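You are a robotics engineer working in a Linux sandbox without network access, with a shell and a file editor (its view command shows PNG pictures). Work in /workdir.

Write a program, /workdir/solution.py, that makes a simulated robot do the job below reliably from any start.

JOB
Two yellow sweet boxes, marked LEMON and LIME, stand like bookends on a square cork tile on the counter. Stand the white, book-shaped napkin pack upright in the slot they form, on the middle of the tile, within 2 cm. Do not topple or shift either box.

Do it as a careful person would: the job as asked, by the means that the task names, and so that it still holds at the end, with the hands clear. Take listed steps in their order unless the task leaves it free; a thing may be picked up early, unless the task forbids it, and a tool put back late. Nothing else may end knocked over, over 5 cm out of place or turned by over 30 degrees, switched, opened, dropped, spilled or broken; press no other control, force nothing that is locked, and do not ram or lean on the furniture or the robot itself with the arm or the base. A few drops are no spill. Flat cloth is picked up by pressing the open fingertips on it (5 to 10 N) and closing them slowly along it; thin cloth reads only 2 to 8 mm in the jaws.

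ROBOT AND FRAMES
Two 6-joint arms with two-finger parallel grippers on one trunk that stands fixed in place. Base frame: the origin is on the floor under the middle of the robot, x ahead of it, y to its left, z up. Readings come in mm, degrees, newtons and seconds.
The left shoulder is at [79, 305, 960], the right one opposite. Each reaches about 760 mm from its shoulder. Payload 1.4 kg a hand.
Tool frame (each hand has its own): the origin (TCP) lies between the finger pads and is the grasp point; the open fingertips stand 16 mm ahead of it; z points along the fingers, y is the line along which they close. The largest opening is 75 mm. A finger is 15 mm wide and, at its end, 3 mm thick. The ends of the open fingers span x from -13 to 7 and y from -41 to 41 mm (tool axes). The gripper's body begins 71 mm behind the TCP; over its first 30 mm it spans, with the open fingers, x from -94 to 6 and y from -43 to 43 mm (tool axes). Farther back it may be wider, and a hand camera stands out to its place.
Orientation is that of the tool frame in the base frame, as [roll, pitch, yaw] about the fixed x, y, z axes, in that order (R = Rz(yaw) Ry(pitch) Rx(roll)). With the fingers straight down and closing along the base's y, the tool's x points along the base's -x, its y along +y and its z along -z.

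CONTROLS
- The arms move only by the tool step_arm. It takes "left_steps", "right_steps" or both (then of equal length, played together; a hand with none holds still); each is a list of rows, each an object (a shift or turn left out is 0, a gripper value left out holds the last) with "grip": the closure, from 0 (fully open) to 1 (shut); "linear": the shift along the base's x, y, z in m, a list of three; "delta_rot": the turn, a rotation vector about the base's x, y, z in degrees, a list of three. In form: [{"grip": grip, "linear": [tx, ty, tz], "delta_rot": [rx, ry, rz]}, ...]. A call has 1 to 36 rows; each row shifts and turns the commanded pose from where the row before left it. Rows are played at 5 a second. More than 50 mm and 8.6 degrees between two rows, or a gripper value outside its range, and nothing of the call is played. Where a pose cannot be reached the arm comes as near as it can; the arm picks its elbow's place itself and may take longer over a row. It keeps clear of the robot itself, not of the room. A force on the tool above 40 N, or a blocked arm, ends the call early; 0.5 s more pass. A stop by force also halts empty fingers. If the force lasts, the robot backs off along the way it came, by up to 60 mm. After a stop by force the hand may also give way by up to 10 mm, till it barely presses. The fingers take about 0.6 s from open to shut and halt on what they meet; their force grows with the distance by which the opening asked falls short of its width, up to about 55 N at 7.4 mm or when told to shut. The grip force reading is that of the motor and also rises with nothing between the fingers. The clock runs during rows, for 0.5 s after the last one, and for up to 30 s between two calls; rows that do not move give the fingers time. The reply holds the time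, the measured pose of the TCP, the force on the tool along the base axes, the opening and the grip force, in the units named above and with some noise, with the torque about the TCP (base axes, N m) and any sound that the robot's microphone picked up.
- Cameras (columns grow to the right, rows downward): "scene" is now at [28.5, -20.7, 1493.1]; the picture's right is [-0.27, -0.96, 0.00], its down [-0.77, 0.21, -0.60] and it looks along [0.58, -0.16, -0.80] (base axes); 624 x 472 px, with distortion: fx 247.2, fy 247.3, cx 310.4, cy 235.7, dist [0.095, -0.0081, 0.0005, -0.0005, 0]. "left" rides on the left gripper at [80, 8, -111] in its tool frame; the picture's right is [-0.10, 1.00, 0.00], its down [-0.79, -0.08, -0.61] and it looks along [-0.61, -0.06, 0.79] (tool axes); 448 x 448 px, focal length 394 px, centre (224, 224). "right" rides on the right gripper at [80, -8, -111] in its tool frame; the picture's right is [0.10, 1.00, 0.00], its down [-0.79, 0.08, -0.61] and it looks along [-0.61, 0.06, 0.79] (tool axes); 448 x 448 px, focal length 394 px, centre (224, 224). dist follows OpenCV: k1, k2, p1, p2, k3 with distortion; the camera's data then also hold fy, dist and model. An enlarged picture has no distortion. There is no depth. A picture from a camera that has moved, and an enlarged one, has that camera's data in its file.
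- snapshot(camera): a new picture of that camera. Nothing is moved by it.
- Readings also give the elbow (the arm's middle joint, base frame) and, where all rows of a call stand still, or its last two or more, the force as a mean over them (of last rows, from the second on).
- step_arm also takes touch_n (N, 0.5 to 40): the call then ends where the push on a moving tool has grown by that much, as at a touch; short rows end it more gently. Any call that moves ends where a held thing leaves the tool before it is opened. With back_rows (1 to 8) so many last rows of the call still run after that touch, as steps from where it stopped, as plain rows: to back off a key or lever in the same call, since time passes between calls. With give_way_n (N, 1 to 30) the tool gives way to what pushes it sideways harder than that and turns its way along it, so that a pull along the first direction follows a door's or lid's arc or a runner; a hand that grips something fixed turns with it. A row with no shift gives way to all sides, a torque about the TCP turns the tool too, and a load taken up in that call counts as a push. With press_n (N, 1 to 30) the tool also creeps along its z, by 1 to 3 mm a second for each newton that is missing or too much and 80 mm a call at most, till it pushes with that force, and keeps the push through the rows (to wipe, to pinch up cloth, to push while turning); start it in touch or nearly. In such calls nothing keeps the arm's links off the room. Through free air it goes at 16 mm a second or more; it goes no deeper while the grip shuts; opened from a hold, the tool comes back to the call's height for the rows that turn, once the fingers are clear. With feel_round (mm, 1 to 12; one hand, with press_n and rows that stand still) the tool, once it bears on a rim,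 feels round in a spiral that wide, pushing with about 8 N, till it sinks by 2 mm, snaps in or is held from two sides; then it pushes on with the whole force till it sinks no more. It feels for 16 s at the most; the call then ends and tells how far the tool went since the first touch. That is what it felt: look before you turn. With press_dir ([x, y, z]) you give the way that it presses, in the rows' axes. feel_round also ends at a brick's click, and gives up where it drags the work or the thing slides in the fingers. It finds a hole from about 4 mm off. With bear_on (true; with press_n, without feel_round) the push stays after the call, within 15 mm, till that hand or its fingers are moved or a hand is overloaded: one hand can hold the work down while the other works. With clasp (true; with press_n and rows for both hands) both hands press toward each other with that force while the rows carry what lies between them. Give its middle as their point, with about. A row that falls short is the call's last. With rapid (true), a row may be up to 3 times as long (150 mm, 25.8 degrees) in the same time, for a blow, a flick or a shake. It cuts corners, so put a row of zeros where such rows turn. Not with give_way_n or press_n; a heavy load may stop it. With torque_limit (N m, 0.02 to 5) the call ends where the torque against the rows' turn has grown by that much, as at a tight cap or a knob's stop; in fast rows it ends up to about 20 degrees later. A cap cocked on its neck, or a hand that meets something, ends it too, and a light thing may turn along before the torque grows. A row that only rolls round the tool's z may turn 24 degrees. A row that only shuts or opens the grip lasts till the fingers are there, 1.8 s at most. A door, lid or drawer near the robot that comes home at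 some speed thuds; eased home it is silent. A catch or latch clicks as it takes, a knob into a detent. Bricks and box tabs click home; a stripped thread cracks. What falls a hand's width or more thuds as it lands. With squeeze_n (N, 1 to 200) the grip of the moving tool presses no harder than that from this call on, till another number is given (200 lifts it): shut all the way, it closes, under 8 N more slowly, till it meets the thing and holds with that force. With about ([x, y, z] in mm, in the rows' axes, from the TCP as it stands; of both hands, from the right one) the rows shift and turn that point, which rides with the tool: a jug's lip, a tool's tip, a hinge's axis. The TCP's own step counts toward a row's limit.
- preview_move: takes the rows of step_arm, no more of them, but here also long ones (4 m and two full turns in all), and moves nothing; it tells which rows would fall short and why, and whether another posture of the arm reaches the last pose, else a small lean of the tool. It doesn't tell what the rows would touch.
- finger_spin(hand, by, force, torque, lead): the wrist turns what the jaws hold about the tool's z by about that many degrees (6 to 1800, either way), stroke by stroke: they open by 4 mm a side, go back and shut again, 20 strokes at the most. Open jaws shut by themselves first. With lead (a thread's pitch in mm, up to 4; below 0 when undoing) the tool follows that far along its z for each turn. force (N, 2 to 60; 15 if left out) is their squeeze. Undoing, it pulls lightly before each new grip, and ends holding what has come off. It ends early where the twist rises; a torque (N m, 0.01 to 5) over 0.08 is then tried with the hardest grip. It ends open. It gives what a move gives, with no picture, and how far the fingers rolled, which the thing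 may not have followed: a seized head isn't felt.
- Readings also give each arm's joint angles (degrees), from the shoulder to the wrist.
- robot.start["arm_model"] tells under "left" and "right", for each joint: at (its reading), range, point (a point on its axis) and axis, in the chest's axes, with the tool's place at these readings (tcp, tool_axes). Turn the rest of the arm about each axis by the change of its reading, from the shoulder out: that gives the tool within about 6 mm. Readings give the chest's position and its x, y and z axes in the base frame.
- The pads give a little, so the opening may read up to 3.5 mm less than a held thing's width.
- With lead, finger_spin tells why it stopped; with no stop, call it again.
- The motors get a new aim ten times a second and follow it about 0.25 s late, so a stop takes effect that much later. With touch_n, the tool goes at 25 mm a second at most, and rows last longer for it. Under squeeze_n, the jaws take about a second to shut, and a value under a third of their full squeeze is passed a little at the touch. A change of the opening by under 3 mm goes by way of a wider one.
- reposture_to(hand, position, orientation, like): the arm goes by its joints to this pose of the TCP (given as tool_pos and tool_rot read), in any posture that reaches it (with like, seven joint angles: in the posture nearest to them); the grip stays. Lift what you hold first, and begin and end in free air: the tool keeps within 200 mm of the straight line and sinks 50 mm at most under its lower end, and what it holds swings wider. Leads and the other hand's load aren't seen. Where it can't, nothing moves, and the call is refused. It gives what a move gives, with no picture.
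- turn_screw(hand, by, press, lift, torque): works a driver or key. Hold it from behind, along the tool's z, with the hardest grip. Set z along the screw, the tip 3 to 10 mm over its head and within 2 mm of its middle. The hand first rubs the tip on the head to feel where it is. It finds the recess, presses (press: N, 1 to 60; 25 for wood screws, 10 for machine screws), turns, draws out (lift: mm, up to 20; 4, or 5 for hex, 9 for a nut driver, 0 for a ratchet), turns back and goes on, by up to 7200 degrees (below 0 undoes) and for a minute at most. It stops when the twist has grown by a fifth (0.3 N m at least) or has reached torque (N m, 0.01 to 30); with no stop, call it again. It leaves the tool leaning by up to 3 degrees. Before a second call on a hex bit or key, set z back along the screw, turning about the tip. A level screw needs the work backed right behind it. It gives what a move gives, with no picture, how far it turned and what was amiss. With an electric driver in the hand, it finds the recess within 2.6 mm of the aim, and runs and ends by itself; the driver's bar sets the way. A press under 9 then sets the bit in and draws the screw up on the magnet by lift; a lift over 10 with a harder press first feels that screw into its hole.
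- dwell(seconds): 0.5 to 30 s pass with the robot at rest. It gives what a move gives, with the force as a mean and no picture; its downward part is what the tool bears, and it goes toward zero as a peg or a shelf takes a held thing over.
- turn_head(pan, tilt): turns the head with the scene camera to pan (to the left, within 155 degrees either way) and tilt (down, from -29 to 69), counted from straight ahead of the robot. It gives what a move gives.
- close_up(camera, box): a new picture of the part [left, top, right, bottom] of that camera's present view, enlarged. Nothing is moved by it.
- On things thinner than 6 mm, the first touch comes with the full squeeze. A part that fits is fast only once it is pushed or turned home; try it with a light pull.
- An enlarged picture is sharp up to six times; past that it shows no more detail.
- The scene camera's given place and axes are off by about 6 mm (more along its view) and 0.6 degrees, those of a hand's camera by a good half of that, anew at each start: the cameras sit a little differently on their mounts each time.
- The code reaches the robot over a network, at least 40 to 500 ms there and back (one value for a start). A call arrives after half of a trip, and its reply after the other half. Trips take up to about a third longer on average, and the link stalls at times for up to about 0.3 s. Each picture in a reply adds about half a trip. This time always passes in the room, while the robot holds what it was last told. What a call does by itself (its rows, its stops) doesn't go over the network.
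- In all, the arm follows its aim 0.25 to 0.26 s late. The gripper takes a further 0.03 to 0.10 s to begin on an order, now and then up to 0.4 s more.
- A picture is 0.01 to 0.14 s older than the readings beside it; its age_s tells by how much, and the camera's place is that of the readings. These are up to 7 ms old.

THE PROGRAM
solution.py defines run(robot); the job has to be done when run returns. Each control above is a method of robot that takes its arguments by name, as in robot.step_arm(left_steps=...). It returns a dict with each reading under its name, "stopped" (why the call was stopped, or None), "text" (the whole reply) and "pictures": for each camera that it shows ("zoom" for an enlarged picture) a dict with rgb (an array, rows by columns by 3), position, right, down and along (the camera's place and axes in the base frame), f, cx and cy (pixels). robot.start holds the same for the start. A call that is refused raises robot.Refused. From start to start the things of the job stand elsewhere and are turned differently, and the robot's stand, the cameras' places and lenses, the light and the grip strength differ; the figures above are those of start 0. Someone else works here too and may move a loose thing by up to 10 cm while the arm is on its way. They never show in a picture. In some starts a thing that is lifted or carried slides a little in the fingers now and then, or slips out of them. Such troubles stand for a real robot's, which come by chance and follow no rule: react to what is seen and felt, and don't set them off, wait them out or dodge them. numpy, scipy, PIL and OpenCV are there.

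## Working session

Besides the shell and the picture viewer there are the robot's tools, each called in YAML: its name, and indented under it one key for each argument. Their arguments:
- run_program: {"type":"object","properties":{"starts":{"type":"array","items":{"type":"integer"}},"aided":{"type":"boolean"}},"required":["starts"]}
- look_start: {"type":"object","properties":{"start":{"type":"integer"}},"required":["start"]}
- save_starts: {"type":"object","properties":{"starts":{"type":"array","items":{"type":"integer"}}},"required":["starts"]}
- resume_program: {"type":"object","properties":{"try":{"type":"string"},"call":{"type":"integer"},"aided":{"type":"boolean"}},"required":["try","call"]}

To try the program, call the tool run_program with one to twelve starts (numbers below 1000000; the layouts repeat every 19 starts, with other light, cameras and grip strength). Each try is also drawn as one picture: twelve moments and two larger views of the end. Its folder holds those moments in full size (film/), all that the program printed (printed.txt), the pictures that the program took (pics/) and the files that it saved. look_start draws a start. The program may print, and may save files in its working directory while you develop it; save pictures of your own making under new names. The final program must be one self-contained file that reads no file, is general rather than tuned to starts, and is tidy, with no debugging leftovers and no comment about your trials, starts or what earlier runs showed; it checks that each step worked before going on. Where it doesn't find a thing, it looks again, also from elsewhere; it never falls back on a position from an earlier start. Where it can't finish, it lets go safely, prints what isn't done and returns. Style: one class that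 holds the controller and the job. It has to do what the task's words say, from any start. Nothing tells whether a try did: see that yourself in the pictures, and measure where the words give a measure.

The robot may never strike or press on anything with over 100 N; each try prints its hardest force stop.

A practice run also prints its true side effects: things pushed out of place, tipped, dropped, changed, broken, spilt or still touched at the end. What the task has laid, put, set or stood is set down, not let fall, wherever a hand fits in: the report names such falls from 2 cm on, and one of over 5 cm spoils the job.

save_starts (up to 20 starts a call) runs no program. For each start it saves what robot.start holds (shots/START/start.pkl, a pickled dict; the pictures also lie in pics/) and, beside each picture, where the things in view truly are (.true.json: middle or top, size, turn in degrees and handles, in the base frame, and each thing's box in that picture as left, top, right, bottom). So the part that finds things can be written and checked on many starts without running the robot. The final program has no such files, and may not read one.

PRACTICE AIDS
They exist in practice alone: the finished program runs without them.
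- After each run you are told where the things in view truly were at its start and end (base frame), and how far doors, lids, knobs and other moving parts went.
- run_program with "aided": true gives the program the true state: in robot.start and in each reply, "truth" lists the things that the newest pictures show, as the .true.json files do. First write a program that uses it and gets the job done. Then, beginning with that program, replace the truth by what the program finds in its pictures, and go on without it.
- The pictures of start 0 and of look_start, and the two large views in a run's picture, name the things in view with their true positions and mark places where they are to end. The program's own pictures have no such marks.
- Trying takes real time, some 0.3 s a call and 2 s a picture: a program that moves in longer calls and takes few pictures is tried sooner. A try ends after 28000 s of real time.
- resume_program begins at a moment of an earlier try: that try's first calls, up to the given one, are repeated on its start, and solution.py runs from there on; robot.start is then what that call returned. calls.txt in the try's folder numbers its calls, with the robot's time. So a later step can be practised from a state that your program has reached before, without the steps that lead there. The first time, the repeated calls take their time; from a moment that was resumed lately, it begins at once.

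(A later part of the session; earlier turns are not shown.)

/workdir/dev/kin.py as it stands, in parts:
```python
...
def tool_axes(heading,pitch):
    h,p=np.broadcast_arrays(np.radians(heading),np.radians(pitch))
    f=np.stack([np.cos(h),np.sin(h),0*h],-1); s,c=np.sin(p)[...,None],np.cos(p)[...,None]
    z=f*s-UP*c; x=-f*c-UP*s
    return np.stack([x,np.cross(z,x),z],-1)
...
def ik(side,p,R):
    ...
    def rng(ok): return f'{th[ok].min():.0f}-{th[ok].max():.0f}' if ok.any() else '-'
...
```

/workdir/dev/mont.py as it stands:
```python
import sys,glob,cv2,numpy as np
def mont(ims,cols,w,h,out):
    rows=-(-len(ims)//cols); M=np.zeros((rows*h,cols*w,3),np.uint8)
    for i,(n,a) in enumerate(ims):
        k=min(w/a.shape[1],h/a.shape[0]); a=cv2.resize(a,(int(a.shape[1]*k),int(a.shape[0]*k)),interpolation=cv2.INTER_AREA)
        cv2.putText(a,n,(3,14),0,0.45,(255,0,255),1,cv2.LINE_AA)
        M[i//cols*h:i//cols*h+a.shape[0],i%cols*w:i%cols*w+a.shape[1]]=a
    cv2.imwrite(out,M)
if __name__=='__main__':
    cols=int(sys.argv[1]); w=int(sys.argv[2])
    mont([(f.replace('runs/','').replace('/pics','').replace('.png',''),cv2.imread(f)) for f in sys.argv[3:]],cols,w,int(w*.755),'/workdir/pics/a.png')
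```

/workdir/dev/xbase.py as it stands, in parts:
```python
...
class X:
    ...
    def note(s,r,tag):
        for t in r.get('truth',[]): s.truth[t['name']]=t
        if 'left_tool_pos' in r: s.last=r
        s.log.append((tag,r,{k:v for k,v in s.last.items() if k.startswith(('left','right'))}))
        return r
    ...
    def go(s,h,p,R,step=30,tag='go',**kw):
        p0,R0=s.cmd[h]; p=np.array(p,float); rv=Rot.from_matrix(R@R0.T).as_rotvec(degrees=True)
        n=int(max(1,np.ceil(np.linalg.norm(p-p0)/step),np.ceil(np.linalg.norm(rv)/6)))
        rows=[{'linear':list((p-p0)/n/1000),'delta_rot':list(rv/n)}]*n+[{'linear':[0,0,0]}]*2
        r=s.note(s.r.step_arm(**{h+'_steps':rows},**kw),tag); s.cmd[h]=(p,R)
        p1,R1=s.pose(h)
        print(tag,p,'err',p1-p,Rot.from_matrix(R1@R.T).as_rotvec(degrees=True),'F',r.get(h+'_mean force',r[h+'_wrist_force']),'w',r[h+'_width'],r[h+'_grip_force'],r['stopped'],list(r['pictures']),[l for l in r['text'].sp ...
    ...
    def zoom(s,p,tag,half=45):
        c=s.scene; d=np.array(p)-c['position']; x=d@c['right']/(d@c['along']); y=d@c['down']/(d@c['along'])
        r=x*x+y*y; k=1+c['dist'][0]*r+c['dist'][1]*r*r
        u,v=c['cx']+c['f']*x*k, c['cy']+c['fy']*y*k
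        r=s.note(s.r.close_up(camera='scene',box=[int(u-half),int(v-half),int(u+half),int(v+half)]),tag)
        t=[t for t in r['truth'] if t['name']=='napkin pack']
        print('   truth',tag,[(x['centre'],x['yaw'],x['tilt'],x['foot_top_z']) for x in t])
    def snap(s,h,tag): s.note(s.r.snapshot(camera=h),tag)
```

View /workdir/pics/a.png

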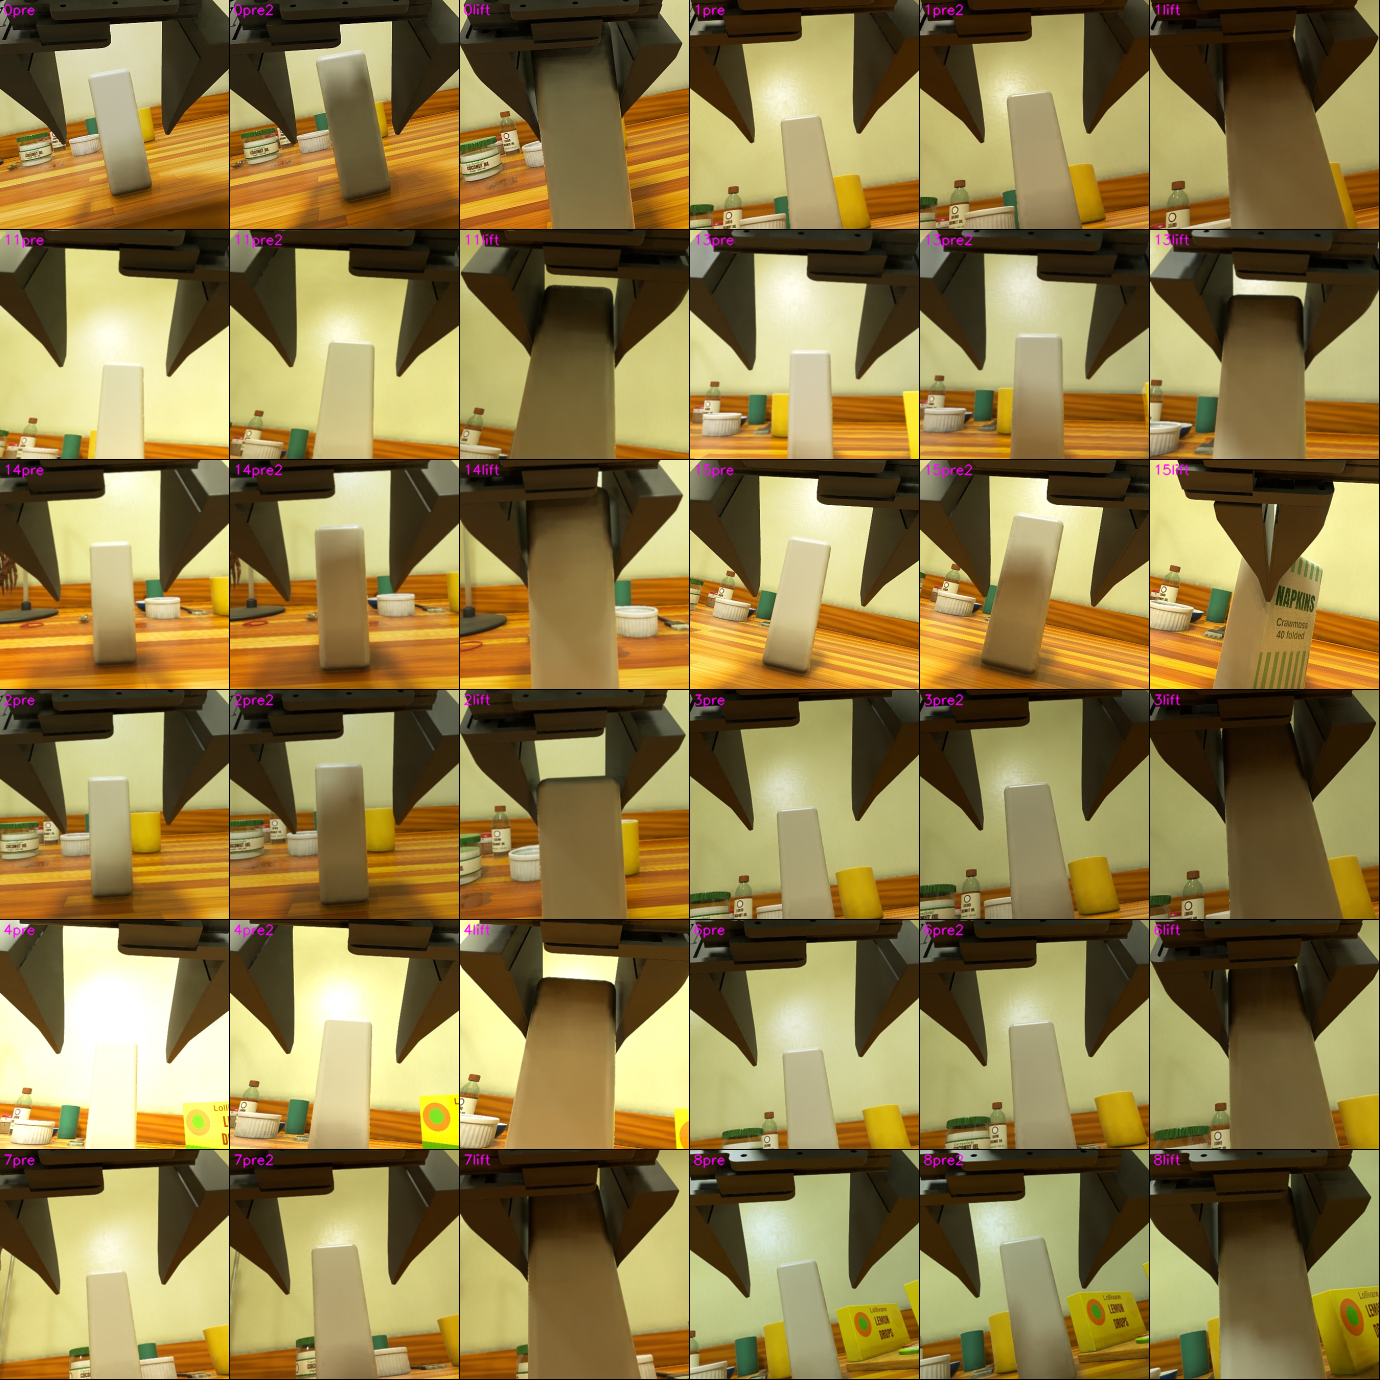

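```bash
cd /workdir; tail -n 8 runs/004_start13/out.txt | cut -c1-150; tail -5 runs/004_start13/calls.txt
python - <<'E'
import sys,glob,pickle,cv2,json,numpy as np
sys.path.insert(0,'dev')
from mont import mont
np.set_printoptions(precision=1,suppress=True)
L=pickle.load(open('runs/004_start13/log.pkl','rb'))
print([l for l in L[-2][1]['text'].split('\n') if not l.startswith(('left','right_','chest'))])
A=[]
for s in range(19):
    t=json.load(open(f'shots/{s}/pics/000_scene.true.json'))['things']
    a=np.radians(t[2]['yaw']); R=np.array([[np.cos(a),np.sin(a)],[-np.sin(a),np.cos(a)]])
    A.append([R@(np.array(t[i]['centre'][:2])-t[1]['centre'][:2]) for i in(2,3)])
print(np.mean(A,0),np.std(A,0))
ims=[]
def rect(p,o,ex,ey,w,h,k=2):
    u,v=np.meshgrid(np.arange(w*k)/k-w/2,np.arange(h*k)/k-h/2); P=o+u[...,None]*ex-v[...,None]*ey-p['position']
    z=P@p['along']; return cv2.remap(p['rgb'][...,::-1].copy(),(p['cx']+p['f']*(P@p['right'])/z).astype('f4'),(p['cy']+p['f']*(P@p['down'])/z).astype('f4'),1)
for s in [2,3,6]:
    L=pickle.load(open(f'runs/004_start{s}/log.pkl','rb'))
    p=[r for t,r,_ in L if t=='tile'][0]['pictures']['zoom']
    ims.append((str(s),p['rgb'][...,::-1].copy()))
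L=pickle.load(open(f'runs/004_start15/log.pkl','rb'))
ims.append(('15at',[r for t,r,_ in L if t=='at' and r['pictures']][0]['pictures']['right']['rgb'][::-1,::-1,::-1].copy()))
ims.append(('15scene',[r for t,r,_ in L if t=='scene'][0]['pictures']['scene']['rgb'][...,::-1].copy()))
ims.append(('13',cv2.imread(sorted(glob.glob('runs/004_start13/film/*'))[-1])))
mont(ims,3,500,378,'pics/a.png')
E
```

```text
carry [ 558.   71. 1045.] err [-2.6 -3.1 -5.3] [-0.7  1.2  0.7] F [-6.07, -7.23, -3.93] w 48.3 56.7 None [] []
  T 45.8 [  1.6   6.1 -24.7] -180.0 2 [945.0, 1086.0] 48.3
down [558.  71. 990.] err [-3.6 -4.3 46.6] [-1.2  1.9  0.8] F [-0.7, -1.1, -0.3] w 48.3 57.3 stopped in row 2 (right hand): the force on the tool chan
  T 47.2 [  0.6   7.3 -24.6] -179.0 2 [942.0, 1083.0] 48.3
grip 75.1 0.1 [ 0.1 -0.3  0. ]
  T 48.7 [-35.5  14.6 -84.6] 19.0 90 [914.0, 990.0] 75.1
out [ 454.4   66.7 1056.6] err [ 3.3  3.2 -2.1] [ 0.1 -0.3  0.1] F [4.72, 6.42, 2.58] w 75.1 0.0 None [] []
  T 51.2 [  61.3   11.1 -102.5] 19.0 90 [914.0, 990.0] 75.1
31 45.8 s step_arm
32 46.0 s snapshot
33 47.2 s step_arm
34 48.7 s step_arm
35 51.2 s step_arm
['time_s: 48.7', "right joints allow a turn about the tool's z of: [90.0, -140.0]", 'head pan, tilt: [-2.9, 48.1]']
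[[ -8.7 -65. ]
 [  0.1  60. ]] [[0.4 0.3]
 [0.5 0.3]]
```

View /workdir/pics/a.png

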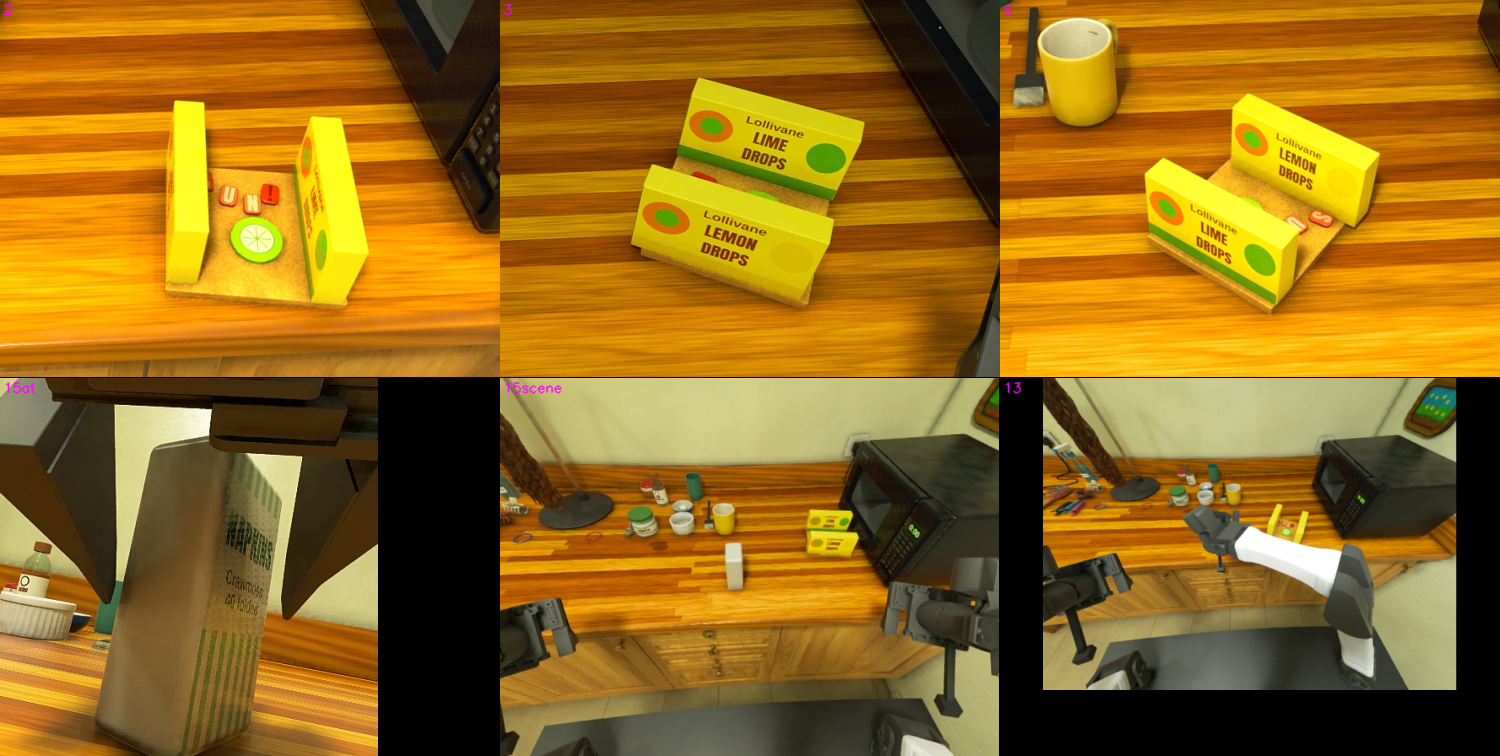

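```bash
cd /workdir; cat > dev/p1_base.py <<'E'
"""Stand the napkin pack in the slot between the two sweet boxes.

The head camera finds the pack, the slot and the free room on the counter.  A
hand lines itself up with its own camera, grips the pack across its thickness,
carries it low and slides it into the slot like a book.  Where one arm cannot
reach both places, the pack is stood on the counter in between and taken anew.

Lengths are in mm and angles in degrees; poses are 4 x 4 matrices.
"""
from collections import namedtuple
from itertools import product

import cv2
import numpy as np
from scipy.spatial.transform import Rotation

UP = np.array([0.0, 0.0, 1.0])

# The things of the job.  The slot's frame lies on the counter under the middle
# of the tile, with x along the boxes and y from LEMON to LIME.
COUNTER_Z = 914.0
PACK_SIZE = np.array([76.0, 48.0, 138.0])
PACK_ROUNDING = 6.0
BOX_SIZE = np.array([150.0, 28.0, 80.0])
LEMON_AT = np.array([-8.7, -65.0, 51.0])
LIME_AT = np.array([0.0, 60.0, 51.0])
TILE_SIZE = np.array([147.0, 158.0, 11.0])
TILE_TOP = 16.0


# ---------------------------------------------------------------- geometry

def unit(v):
    return v / np.maximum(np.linalg.norm(v, axis=-1, keepdims=True), 1e-9)


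def dot(a, b):
    return np.sum(a * b, axis=-1)


def wrap(angle, period=360.0):
    return (angle + period / 2) % period - period / 2


def pose_of(position, axes):
    position = np.asarray(position, float)
    pose = np.zeros(np.broadcast_shapes(position.shape[:-1], axes.shape[:-2]) + (4, 4))
    pose[..., :3, :3], pose[..., :3, 3], pose[..., 3, 3] = axes, position, 1.0
    return pose


def turn(axis, angle):
    """Pose that turns about x, y or z (0, 1, 2)."""
    angle = np.radians(angle)
    i, j = (axis + 1) % 3, (axis + 2) % 3
    pose = np.zeros(np.shape(angle) + (4, 4)) + np.eye(4)
    pose[..., i, i] = pose[..., j, j] = np.cos(angle)
    pose[..., j, i], pose[..., i, j] = np.sin(angle), -np.sin(angle)
    return pose


def shift(x=0.0, y=0.0, z=0.0):
    return pose_of(np.stack(np.broadcast_arrays(x, y, z), -1), np.eye(3))


def level_pose(x, y, z, heading):
    return shift(x, y, z) @ turn(2, heading)


def nudge(six):
    """Pose from a shift and a rotation vector."""
    return pose_of(six[..., :3], Rotation.from_rotvec(six[..., 3:6], degrees=True).as_matrix())


def turn_between(a, b):
    """Rotation vector, in base axes, that takes pose a to pose b."""
    return Rotation.from_matrix(b[:3, :3] @ a[:3, :3].T).as_rotvec(degrees=True)


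def carry_points(pose, points):
    return points @ np.swapaxes(pose[..., :3, :3], -1, -2) + pose[..., None, :3, 3]


def heading_of(vector):
    return np.degrees(np.arctan2(vector[..., 1], vector[..., 0]))


def lean_of(pose):
    return np.degrees(np.arccos(min(1.0, abs(pose[2, 2]))))


def corners(size, centre=0.0):
    return np.array(list(product((-0.5, 0.5), repeat=3))) * size + centre


def lattice(size, counts, centre=0.0):
    lines = [np.linspace(-s / 2, s / 2, n) if n > 1 else [0.0] for s, n in zip(size, counts)]
    return np.array(list(product(*lines))) + centre


inverse = np.linalg.inv
E
cat > dev/p3_vision.py <<'E'


# ------------------------------------------------------------------ vision

Shape = namedtuple("Shape", "blocks points tangents faces radii inside colour")
Fit = namedtuple("Fit", "quality pose state covariance")
EDGE_BINS = 12


def make_shape(blocks, inside, colour, step):
    """Sample the edges of blocks given as (centre, size, rounding)."""
    rows = []
    for centre, size, radius in blocks:
        half = size / 2 - radius
        for k, a, b in product(range(3), (-1, 1), (-1, 1)):
            along, first, second = np.roll(np.eye(3), -k, axis=0) * [[1], [a], [b]]
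            count = int(2 * half[k] / step)
            for t in (np.arange(count) + 0.5) / max(count, 1) * 2 - 1:
                rows.append((centre + half * (t * along + first + second), along, (first, second), radius))
    return Shape(blocks, *map(np.array, zip(*rows)), inside, colour)


def ramp(value, low, high):
    return np.clip((value - low) / (high - low), 0.0, 1.0)


def whiteness(rgb):
    return ramp(rgb.min(-1) / (rgb.max(-1) + 1), 0.3, 0.7) * ramp(rgb.max(-1), 60, 100)


def yellowness(rgb):
    red, green, blue = np.moveaxis(rgb + 1, -1, 0)
    return ramp(green / red, 0.72, 0.88) * ramp(blue / green, 0.85, 0.65) * ramp(green, 60, 100)


def greenness(rgb):
    red, green, blue = np.moveaxis(rgb + 1, -1, 0)
    return ramp(green / np.maximum(red, blue), 1.0, 1.15)


PACK = make_shape([(np.zeros(3), PACK_SIZE, PACK_ROUNDING)],
                  lattice(PACK_SIZE - 18, (3, 2, 5)), whiteness, 5.0)
SLOT = make_shape([(LEMON_AT, BOX_SIZE, 0.0), (LIME_AT, BOX_SIZE, 0.0), (UP * TILE_SIZE / 2, TILE_SIZE, 0.0)],
                  np.vstack([lattice(BOX_SIZE - 12, (6, 1, 3), at) for at in (LEMON_AT, LIME_AT)]),
                  yellowness, 7.0)


def project(picture, points):
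    offset = points - picture["position"]
    depth = np.maximum(offset @ picture["along"], 5.0)
    x, y = offset @ picture["right"] / depth, offset @ picture["down"] / depth
    k1, k2, p1, p2, k3 = picture.get("dist", np.zeros(5))
    r2 = np.minimum(x * x + y * y, 4.0)
    gain = 1 + r2 * (k1 + r2 * (k2 + r2 * k3))
    x, y = (x * gain + 2 * p1 * x * y + p2 * (r2 + 2 * x * x),
            y * gain + 2 * p2 * x * y + p1 * (r2 + 2 * y * y))
    return np.stack([picture["cx"] + picture["f"] * x,
                     picture["cy"] + picture.get("fy", picture["f"]) * y], -1) - 0.5


def look_up(image, pixels, outside=0):
    """Nearest pixel values, with a given value beyond the picture's border."""
    column, row = np.moveaxis(np.rint(pixels).astype(int), -1, 0)
    height, width = image.shape
    within = (column >= 0) & (column < width) & (row >= 0) & (row < height)
    return np.where(within, image[row.clip(0, height - 1), column.clip(0, width - 1)], outside)


def cover(picture, bodies, margin):
    """Mask of the pixels near the convex hulls of some sets of points."""
    mask = np.zeros(picture["rgb"].shape[:2], np.uint8)
    for points in bodies:
        hull = cv2.convexHull(np.rint(project(picture, points)).clip(-9999, 9999).astype(np.int32))
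        cv2.fillConvexPoly(mask, hull, 1)
        cv2.polylines(mask, [hull], True, 1, 2 * margin + 1)
    return mask > 0


def hidden_by_blocks(shape, points, eye):
    hidden = np.zeros(len(points), bool)
    ray = unit(eye - points) + 1e-9
    for centre, size, radius in shape.blocks:
        half = size / 2 - radius - 0.4
        a, b = (centre - half - points) / ray, (centre + half - points) / ray
        hidden |= np.maximum(np.minimum(a, b).max(-1), 0) < np.maximum(a, b).min(-1)
    return hidden


def outline(picture, shape, pose, covered):
    """The edge points that the camera sees: own coordinates, pixels, outward normals, rim flags."""
    eye = (inverse(pose) @ np.append(picture["position"], 1))[:3]
    sight = eye - shape.points
    facing = dot(shape.faces, sight[:, None]) > shape.radii[:, None]
    rim = facing[:, 0] != facing[:, 1]
    outward = unit(np.cross(shape.tangents, sight))
    outward *= np.where(dot(outward, shape.faces.sum(1)) < 0, -1, 1)[:, None]
    points = shape.points + shape.radii[:, None] * outward
    pixels, ahead, beside = project(picture, carry_points(pose, np.stack(
        [points, points + shape.tangents, points + outward])))
    normals = unit((ahead - pixels)[:, ::-1] * [1, -1])
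    normals *= np.where(dot(normals, beside - pixels) < 0, -1, 1)[:, None]
    seen = (rim | (facing.all(1) & (shape.radii == 0))) & ~hidden_by_blocks(shape, points, eye)
    if covered is not None:
        seen &= ~look_up(covered, pixels, True)
    return points[seen], pixels[seen], normals[seen], rim[seen]


def cue_maps(picture, shape, covered, contrast, stride):
    """Coarse maps in 0..1: one for each edge direction, then the shape's colour and its absence."""
    rgb = cv2.GaussianBlur(picture["rgb"].astype(np.float32), (0, 0), 0.3 + 0.45 * stride)
    dx, dy = (cv2.Sobel(rgb, -1, *order) / 8 for order in ((1, 0), (0, 1)))
    maps = []
    for angle in np.arange(EDGE_BINS) * np.pi / EDGE_BINS:
        c, s = float(np.cos(angle)), float(np.sin(angle))
        edge = np.linalg.norm(c * dx + s * dy, axis=-1) - 2 * np.linalg.norm(c * dy - s * dx, axis=-1)
        edge = np.maximum(edge, 0)
        maps.append(edge / (edge + contrast))
    colour = shape.colour(rgb)
    maps = np.array(maps + [colour, 1 - colour], np.float32)
    maps[:, covered] = 0.3
    return maps[:, ::stride, ::stride]


def sweep(picture, shape, poses, covered, reach, stride, contrast, colour_weight):
    """Slide each pose's outline over the picture; gives (score, pose index, pixel shift), best first."""
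    n = int(reach // stride)
    maps = np.pad(cue_maps(picture, shape, covered, contrast, stride), ((0, 0), (2 * n + 1,) * 2, (2 * n + 1,) * 2),
                  constant_values=0.3)
    windows = np.lib.stride_tricks.sliding_window_view(maps, (2 * n + 1,) * 2, axis=(1, 2))

    def response(channel, pixels):
        column, row = (np.rint(pixels / stride).astype(int) + n + 1).T
        return windows[channel, row.clip(0, windows.shape[1] - 1), column.clip(0, windows.shape[2] - 1)].mean(0)

    found = []
    for index, pose in enumerate(poses):
        _, pixels, normals, rim = (part[::2] for part in outline(picture, shape, pose, None))
        if not rim.any():
            continue
        score = response(np.rint(heading_of(normals) / 180 * EDGE_BINS).astype(int) % EDGE_BINS, pixels)
        if colour_weight:
            inside = response(EDGE_BINS, project(picture, carry_points(pose, shape.inside)))
            around = response(EDGE_BINS + 1, (pixels + 3 * stride * normals)[rim])
            score = score + colour_weight * inside * (0.5 + around)
        row, column = np.unravel_index(score.argmax(), score.shape)
        found.append((score.max(), index, stride * np.array([column - n, row - n])))
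    return sorted(found, key=lambda item: -item[0])


def edge_offsets(rgb, pixels, normals, spread, contrast):
    """How far along each normal the likeliest edge lies, and how clear it is."""
    across = np.arange(-int(2 * spread) - 3, int(2 * spread) + 4)
    along = normals[:, ::-1] * [1, -1]
    strip = (pixels[:, None, None] + across[:, None, None] * normals[:, None, None]
             + np.arange(-4, 5)[:, None] * along[:, None, None]).astype(np.float32)
    profile = cv2.remap(rgb, strip.reshape(len(pixels), -1, 2), None, cv2.INTER_LINEAR,
                        borderMode=cv2.BORDER_REPLICATE).reshape(strip.shape[:3] + (3,)).mean(2)
    slope = np.linalg.norm(profile[:, 2:] - profile[:, :-2], axis=-1) / 2
    before, here, after = slope[:, :-2], slope[:, 1:-1], slope[:, 2:]
    clear = here ** 2 / (here ** 2 + contrast ** 2) * ((here >= before) & (here > after))
    place = across[2:-2] + 0.5 * (after - before) / np.maximum(2 * here - before - after, 1e-3)
    best = np.arange(len(pixels)), (clear * here ** 0.25 * np.exp(-0.5 * (across[2:-2] / spread) ** 2)).argmax(1)
    return place[best].clip(across[0], across[-1]), clear[best]


def settle(picture, rgb, shape, place, mean, covariance, state, slide, covered, contrast):
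    """Draw the outline onto the picture's edges, beginning with a slide by some pixels."""
    prior = information = inverse(covariance)
    quality = 0.0
    for spread in (None, None, 5.0, 4.0, 3.0, 2.5, 2.0, 1.5, 1.5):
        poses = place(state + np.vstack([np.zeros(len(state)), 0.01 * np.eye(len(state))]))
        if spread is None:
            if slide.ndim == 1:
                slide = project(picture, carry_points(poses[0], shape.inside)) + slide
            moved = project(picture, carry_points(poses, shape.inside)).reshape(len(poses), -1)
            miss, weight = slide.ravel() - moved[0], np.full(slide.size, 0.01)
        else:
            points, pixels, normals, _ = outline(picture, shape, poses[0], covered)
            if len(points) < 10:
                return Fit(0.0, poses[0], state, covariance)
            miss, clear = edge_offsets(rgb, pixels, normals, spread, contrast)
            moved = dot(project(picture, carry_points(poses, points)), normals)
            weight = clear / (1 + (1.5 * miss / spread) ** 2) ** 2 / spread ** 2
            quality = np.sum(clear * np.exp(-0.5 * (miss / 1.5) ** 2)) / (len(points) + 3)
        slopes = (moved[1:] - moved[0]) / 0.01
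        information = prior + (slopes * weight) @ slopes.T
        state = state + np.linalg.solve(information, slopes @ (weight * miss) + prior @ (mean - state))
    surprise = (state - mean) @ prior @ (state - mean)
    return Fit(quality - 0.005 * surprise, place(state), state, inverse(information))


def fit_shape(picture, shape, place, mean, covariance, guesses=None, covered=None,
              reach=45, contrast=2.5, colour_weight=0.4):
    """Find the state for which place(state) lays the shape's edges on those in the picture."""
    if covered is None:
        covered = cover(picture, [], 0)
    if guesses is None:
        guesses = np.vstack([mean, np.random.default_rng(0).multivariate_normal(mean, covariance, 150)])
    rgb = cv2.GaussianBlur(picture["rgb"].astype(np.float32), (0, 0), 0.8)
    found = sweep(picture, shape, place(guesses), covered, reach, 3, contrast, colour_weight)
    starts = [(guesses[index], slide) for _, index, slide in found[:10]] + [(mean, np.zeros(2))]
    return max((settle(picture, rgb, shape, place, mean, covariance, state, slide, covered, contrast)
                for state, slide in starts), key=lambda fit: fit.quality)


def likely_places(picture, shape, rest, covered, count):
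    """Where on the counter a wide picture may show the shape, resting as given: [x, y, heading]."""
    spots = np.array(list(product(np.arange(340.0, 800.0, 100.0), np.arange(-550.0, 600.0, 100.0),
                                  np.arange(0.0, 180.0, 12.0))))
    poses = level_pose(spots[:, 0], spots[:, 1], COUNTER_Z, spots[:, 2]) @ rest
    places = []
    for _, index, slide in sweep(picture, shape, poses, covered, picture["f"] / 11, 1, 8.0, 0.5):
        here, *near = project(picture, poses[index, :3, 3] + [[0, 0, 0], [1, 0, 0], [0, 1, 0]])
        spot = spots[index] + np.append(np.linalg.lstsq((near - here).T, slide, rcond=None)[0], 0)
        if all(np.hypot(*(spot - other)[:2]) > 70 for other in places):
            places.append(spot)
        if len(places) == count:
            break
    return places


def fit_on_counter(picture, shape, rest, spot, covered=None):
    """Fit a shape that rests on the counter near a spot, turned any way.

    The state is x, y, heading, and the height and tilts that the camera's own error adds.
    """
    def place(state):
        x, y, heading, lift, roll, pitch = np.moveaxis(state, -1, 0)
        return level_pose(x, y, COUNTER_Z + lift, heading) @ turn(0, roll) @ turn(1, pitch) @ rest

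    mean = np.array([*spot, 0.0, 0.0, 0.0])
    guesses = mean + np.outer(np.arange(-180.0, 180.0, 3.1), np.eye(6)[2])
    spread = np.array([60.0, 60.0, 9999.0, 8.0, 0.7, 0.7])
    return fit_shape(picture, shape, place, mean, np.diag(spread ** 2), guesses, covered, reach=75)


def colour_share(picture, colour, points):
    return float(np.mean(look_up(colour(picture["rgb"].astype(np.float32)), project(picture, points))))
E
cat > dev/lib.py <<'E'
import glob,pickle,json,time,sys,os
for _f in sorted(glob.glob('/workdir/dev/p[0-9]_*.py')): exec(compile(open(_f).read(),_f,'exec'))
from mont import mont
np.set_printoptions(precision=1,suppress=True,linewidth=200)
def draw(pic,items,covered=None,flip=False):
    im=pic['rgb'][...,::-1].copy()
    if covered is not None:
        cs,_=cv2.findContours(covered.astype(np.uint8),cv2.RETR_LIST,cv2.CHAIN_APPROX_NONE); cv2.drawContours(im,cs,-1,(255,255,0),1)
    for shape,pose,col in items:
        for u,v in outline(pic,shape,pose,covered)[1]: cv2.circle(im,(int(round(u*8)),int(round(v*8))),12,col,-1,cv2.LINE_AA,3)
    return im[::-1,::-1].copy() if flip else im
def true_poses(things):
    g=lambda n:[t for t in things if t['name']==n][0]
    pk,tl=g('napkin pack'),g('cork tile magnet')
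    return level_pose(*pk['centre'],pk['yaw']),level_pose(*tl['centre'][:2],914,tl['yaw']-90)
STAND=shift(z=69)
E
cat > dev/t_wide.py <<'E'
from lib import *
bad=0
for s in map(int,sys.argv[1:]):
    pic=pickle.load(open(f'/workdir/shots/{s}/start.pkl','rb'))['pictures']['scene']
    try: P,S=true_poses(json.load(open(f'/workdir/shots/{s}/pics/000_scene.true.json'))['things'])
    except IndexError: continue
    t=time.time(); o=f'{s}:'
    for shape,rest,T in((PACK,STAND,P),(SLOT,np.eye(4),S)):
        c=np.array(likely_places(pic,shape,rest,cover(pic,[],0),5)); d=np.hypot(*(c[:,:2]-T[:2,3]).T); i=d.argmin()
        o+=f' #{i} {d[i]:.0f}'
    print(o,end=' | ')
print(time.time()-t)
E
cat > dev/t_zoom.py <<'E'
from lib import *
ims=[]
for d in sorted(glob.glob('/workdir/runs/004_*')):
    L=pickle.load(open(d+'/log.pkl','rb'))
    P,S=true_poses([r for t,r,_ in L if t=='scene'][0]['truth']); o=d[-7:]
    for tag,shape,rest,T in(('pack',PACK,STAND,P),('tile',SLOT,np.eye(4),S)):
        pic=[r for t,r,_ in L if t==tag][0]['pictures']['zoom']; t=time.time()
        f=fit_on_counter(pic,shape,rest,[T[0,3]+15,T[1,3]-15,0])
        o+=f' | q{f.quality:.2f} {f.pose[:3,3]-T[:3,3]} {wrap(heading_of(f.pose[:3,0])-heading_of(T[:3,0]),180 if tag=="pack" else 360):.1f} {f.state[4:]}'
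        ims.append((d[-7:],draw(pic,[(shape,f.pose,(255,0,0))])))
    print(o)
print(time.time()-t)
mont(ims[4:10],3,500,378,'/workdir/pics/a.png')
E
cd dev; python t_wide.py $(seq 0 19); python t_zoom.py
```

```text
0: #0 6 #0 7 | 1: #0 14 #0 11 | 2: #0 17 #0 18 | 3: #0 6 #0 14 | 4: #0 14 #0 19 | 5: #0 20 #0 17 | 6: #0 9 #0 5 | 7: #0 19 #0 14 | 8: #0 13 #0 5 | 9: #0 11 #0 10 | 10: #0 11 #0 14 | 11: #0 5 #0 4 | 12: #0 12 #0 3 | 13: #0 10 #0 6 | 14: #2 1 #0 4 | 15: #0 16 #0 12 | 16: #0 5 #0 13 | 17: #0 12 #0 12 | 18: #0 27 #0 24 | 19: #0 5 #0 28 | 1.1866512298583984
_start0 | q0.91 [  8.9   0.8 -10.2] 1.1 [-0.4 -0.1] | q0.89 [12.3  0.3 -7. ] 0.5 [ 0.3 -0.2]
_start1 | q0.94 [-3.8  9.1 -6.7] 0.3 [0.4 0. ] | q0.79 [-6.3  7.4 -4.7] 0.4 [-0.1 -0.5]
start11 | q0.91 [ 8.6 -2.4 -7.5] 0.8 [-0.6 -0.1] | q0.87 [ 6.1 -3.5 -2.2] 0.2 [ 0.8 -0.3]
start13 | q0.94 [ 6.4 -2.6  5.6] 0.1 [ 0.2 -0.1] | q0.81 [-1.1 -2.9 11.9] -0.3 [0.1 0.5]
start14 | q0.95 [ 2.   2.5 -1.7] -0.4 [-0.1 -0.1] | q0.82 [-4.2 -0.8  1.5] -0.8 [-0.3  0.4]
start15 | q0.92 [7.3 5.1 1.1] 0.6 [-0.2  0.1] | q0.83 [11.5  1.7 -0.6] 0.6 [0.7 0.2]
_start2 | q0.94 [-5.5 -0.9 -8.5] 0.0 [-0.4 -0.1] | q0.85 [-9.1 -2.9 -7.3] -0.2 [ 0.2 -0.3]
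_start3 | q0.94 [13.   2.  -9.6] -0.1 [0.3 0.4] | q0.89 [13.1 -2.7 -7.6] 0.1 [ 1.1 -0. ]
_start4 | q0.90 [-9.   0.6  1. ] 0.6 [0.5 0.2] | q0.85 [-8.8 -2.  -3.9] -0.6 [0.3 0.4]
_start6 | q0.93 [  4.2  -1.7 -13.7] 0.0 [-0.4 -0.2] | q0.84 [ 2.  -5.1 -9.6] -0.4 [-0.6  0.4]
_start7 | q0.92 [  5.   -6.2 -17.5] -0.0 [-0.4 -0.3] | q0.85 [  0.7  -9.8 -12.3] -0.3 [-0.7  0.3]
_start8 | q0.93 [ 14.2   4.4 -10.3] -0.3 [-0.7  0. ] | q0.85 [ 10.9   3.8 -11. ] 0.3 [-0.5 -0.7]
0.38271093368530273
```

View /workdir/pics/a.png

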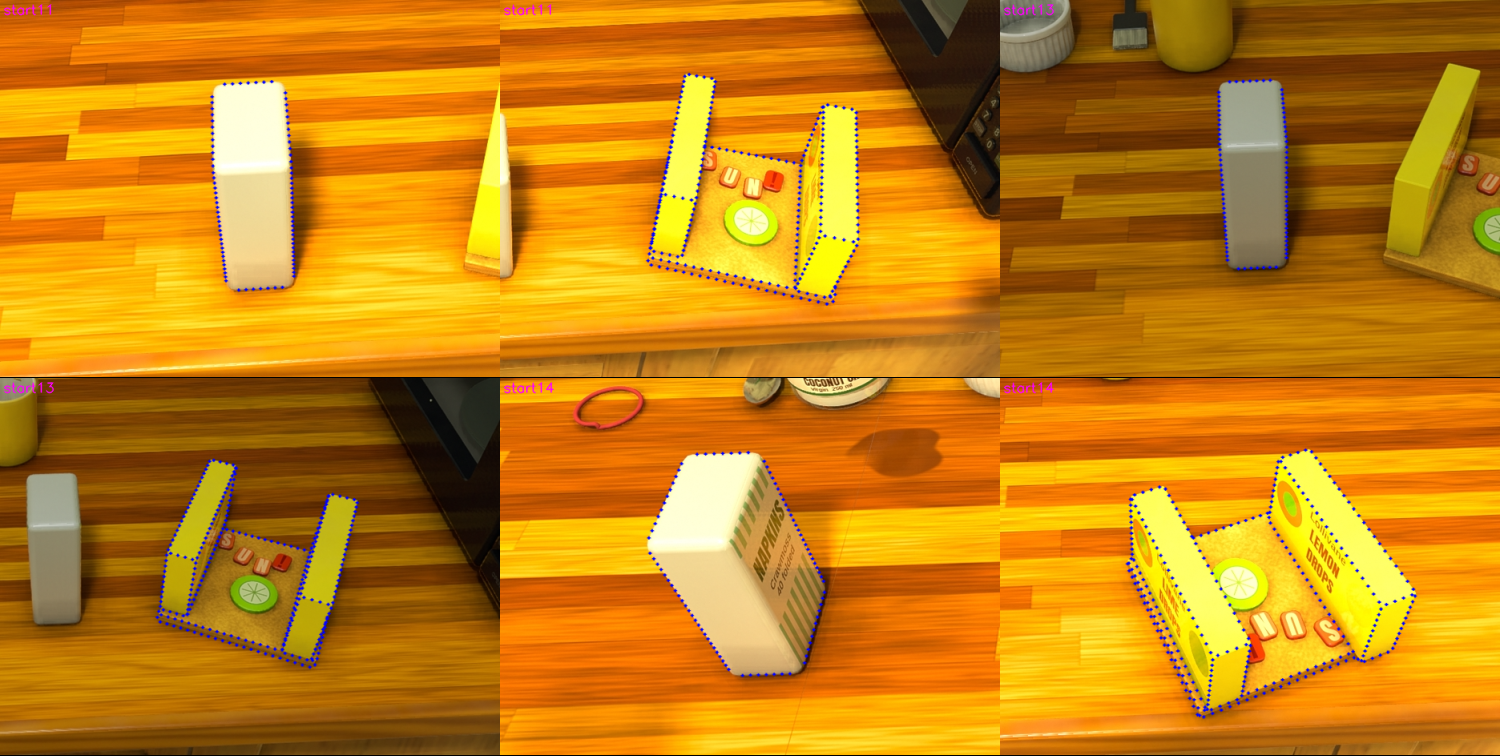

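```bash
cd /workdir; cat > dev/p2_arm.py <<'E'


# -------------------------------------------------------------------- arms
# Joints are counted alike on both arms: swing to the left, shoulder, elbow,
# wrist pitch, wrist bend to the left, roll about the fingers.

SIDES = {"left": 1.0, "right": -1.0}
JOINT_RANGE = np.array([[-110, 110], [-75, 118], [2, 170], [-88, 88], [-88, 88], [-118, 118]], float)
UPPER_ARM, FOREARM, FOREARM_KINK, WRIST_LINK = 264.0, 252.2, 13.76, 74.0
WRIST_TO_TOOL = np.array([44.0, 0.0, 166.3])
OPEN_WIDTH = 75.0


def arm_base(hand):
    return np.array([60.0, 300.0 * SIDES[hand], 960.0])


def arm_frames(hand, joints):
    """Poses of the elbow, the forearm's end, the wrist and the tool."""
    q = np.moveaxis(joints, -1, 0)
    elbow = level_pose(*arm_base(hand), q[0]) @ shift(x=20.0) @ turn(1, q[1]) @ shift(z=UPPER_ARM)
    forearm = elbow @ turn(1, q[2] - FOREARM_KINK) @ shift(z=FOREARM)
    wrist = forearm @ turn(1, q[3] + FOREARM_KINK) @ shift(z=WRIST_LINK)
    return elbow, forearm, wrist, wrist @ turn(0, -q[4]) @ turn(2, q[5]) @ shift(*WRIST_TO_TOOL)


def arm_joints(hand, tool):
    """Joint angles for tool poses, and the room left to the arm's limits (below 0: out of reach)."""
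    across, fingers = tool[..., :3, 0], tool[..., :3, 2]
    wrist = tool[..., :3, 3] - tool[..., :3, :3] @ WRIST_TO_TOOL - arm_base(hand)
    out = unit(wrist * [1, 1, 0])
    left = np.cross(UP, out)
    slope = np.arctan2(dot(fingers, out), fingers[..., 2]) % (2 * np.pi)
    link = out * np.sin(slope)[..., None] + UP * np.cos(slope)[..., None]
    unrolled = np.cross(left, link)
    end = wrist - WRIST_LINK * link - 20.0 * out
    span = np.linalg.norm(end, axis=-1)
    shoulder = np.arctan2(dot(end, out), end[..., 2]) - np.arccos(np.clip(
        (span ** 2 + UPPER_ARM ** 2 - FOREARM ** 2) / (2 * span * UPPER_ARM), -1, 1))
    elbow = np.radians(FOREARM_KINK) + np.arccos(np.clip(
        (span ** 2 - UPPER_ARM ** 2 - FOREARM ** 2) / (2 * UPPER_ARM * FOREARM), -1, 1))
    joints = np.degrees(np.stack([
        np.arctan2(out[..., 1], out[..., 0]), shoulder, elbow, slope - shoulder - elbow,
        np.arcsin(np.clip(dot(fingers, left), -1, 1)),
        np.arctan2(dot(np.cross(unrolled, across), fingers), dot(unrolled, across))], -1))
    room = np.minimum(joints - JOINT_RANGE[:, 0], JOINT_RANGE[:, 1] - joints).min(-1)
    return joints, np.minimum(room, (UPPER_ARM + FOREARM - span) / 2)


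def tool_pose(x, y, z, heading, pitch):
    """Tool pose with level jaws; pitch is 0 with the fingers down and 90 with them level."""
    return level_pose(x, y, z, heading) @ turn(1, 180.0 - np.asarray(pitch))
E
cat > solution.py <<'E'
import sys
sys.path.insert(0,'/workdir/dev')
from xbase import *
import contextlib
def run(robot):
  with open('out.txt','w') as fo, contextlib.redirect_stdout(fo):
    s=X(robot); rng=np.random.default_rng(1)
    try:
        for h,sd in(('left',1),('right',-1)):
            p,R=s.pose(h)
            s.go(h,[p[0]-20,p[1],1020],R)
            s.go(h,[250,sd*360,1050],tool_axes(sd*18,45))
        s.note(robot.turn_head(pan=-3,tilt=48),'head'); s.scene=s.note(robot.snapshot(camera='scene'),'scene')['pictures']['scene']
        tl=np.array(s.truth['cork tile magnet']['centre']); pk=np.array(s.truth['napkin pack']['centre'])
        for h,sd in(('left',1),('right',-1)):
            s.go(h,[340,sd*200,1080],tool_axes(0,55))
            C=[]
            while len(C)<12:
                p=np.array([rng.uniform(330,500),rng.uniform(-230,150),rng.uniform(1015,1110)])
                hd=np.degrees(np.arctan2(tl[1]-p[1],tl[0]-p[0]))+rng.uniform(-15,25); th=rng.uniform(30,75)
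                R=tool_axes(hd,th); c=p+R@[80,0,-111]; d=tl+[0,0,40]-c
                el=np.degrees(np.arctan2(d[2],np.hypot(*d[:2])))-(th-52.4)
                if ik(sd,p,R)[1]>12 and -24<el<0: C.append((p,R))
            C.sort(key=lambda c:-sd*c[0][1])
            for p,R in C:
                s.go(h,p,R); s.snap(h,'cal')
            s.go(h,[420,0,1080],tool_axes(-sd*80,80)); s.zoom(np.array([420,sd*90,1090]),'side',70)
            s.go(h,[340,sd*200,1080],tool_axes(0,55))
            s.go(h,[250,sd*360,1050],tool_axes(sd*18,45))
    finally:
        pickle.dump(s.log,open('log.pkl','wb'))
E
```

```text
(no output)
```

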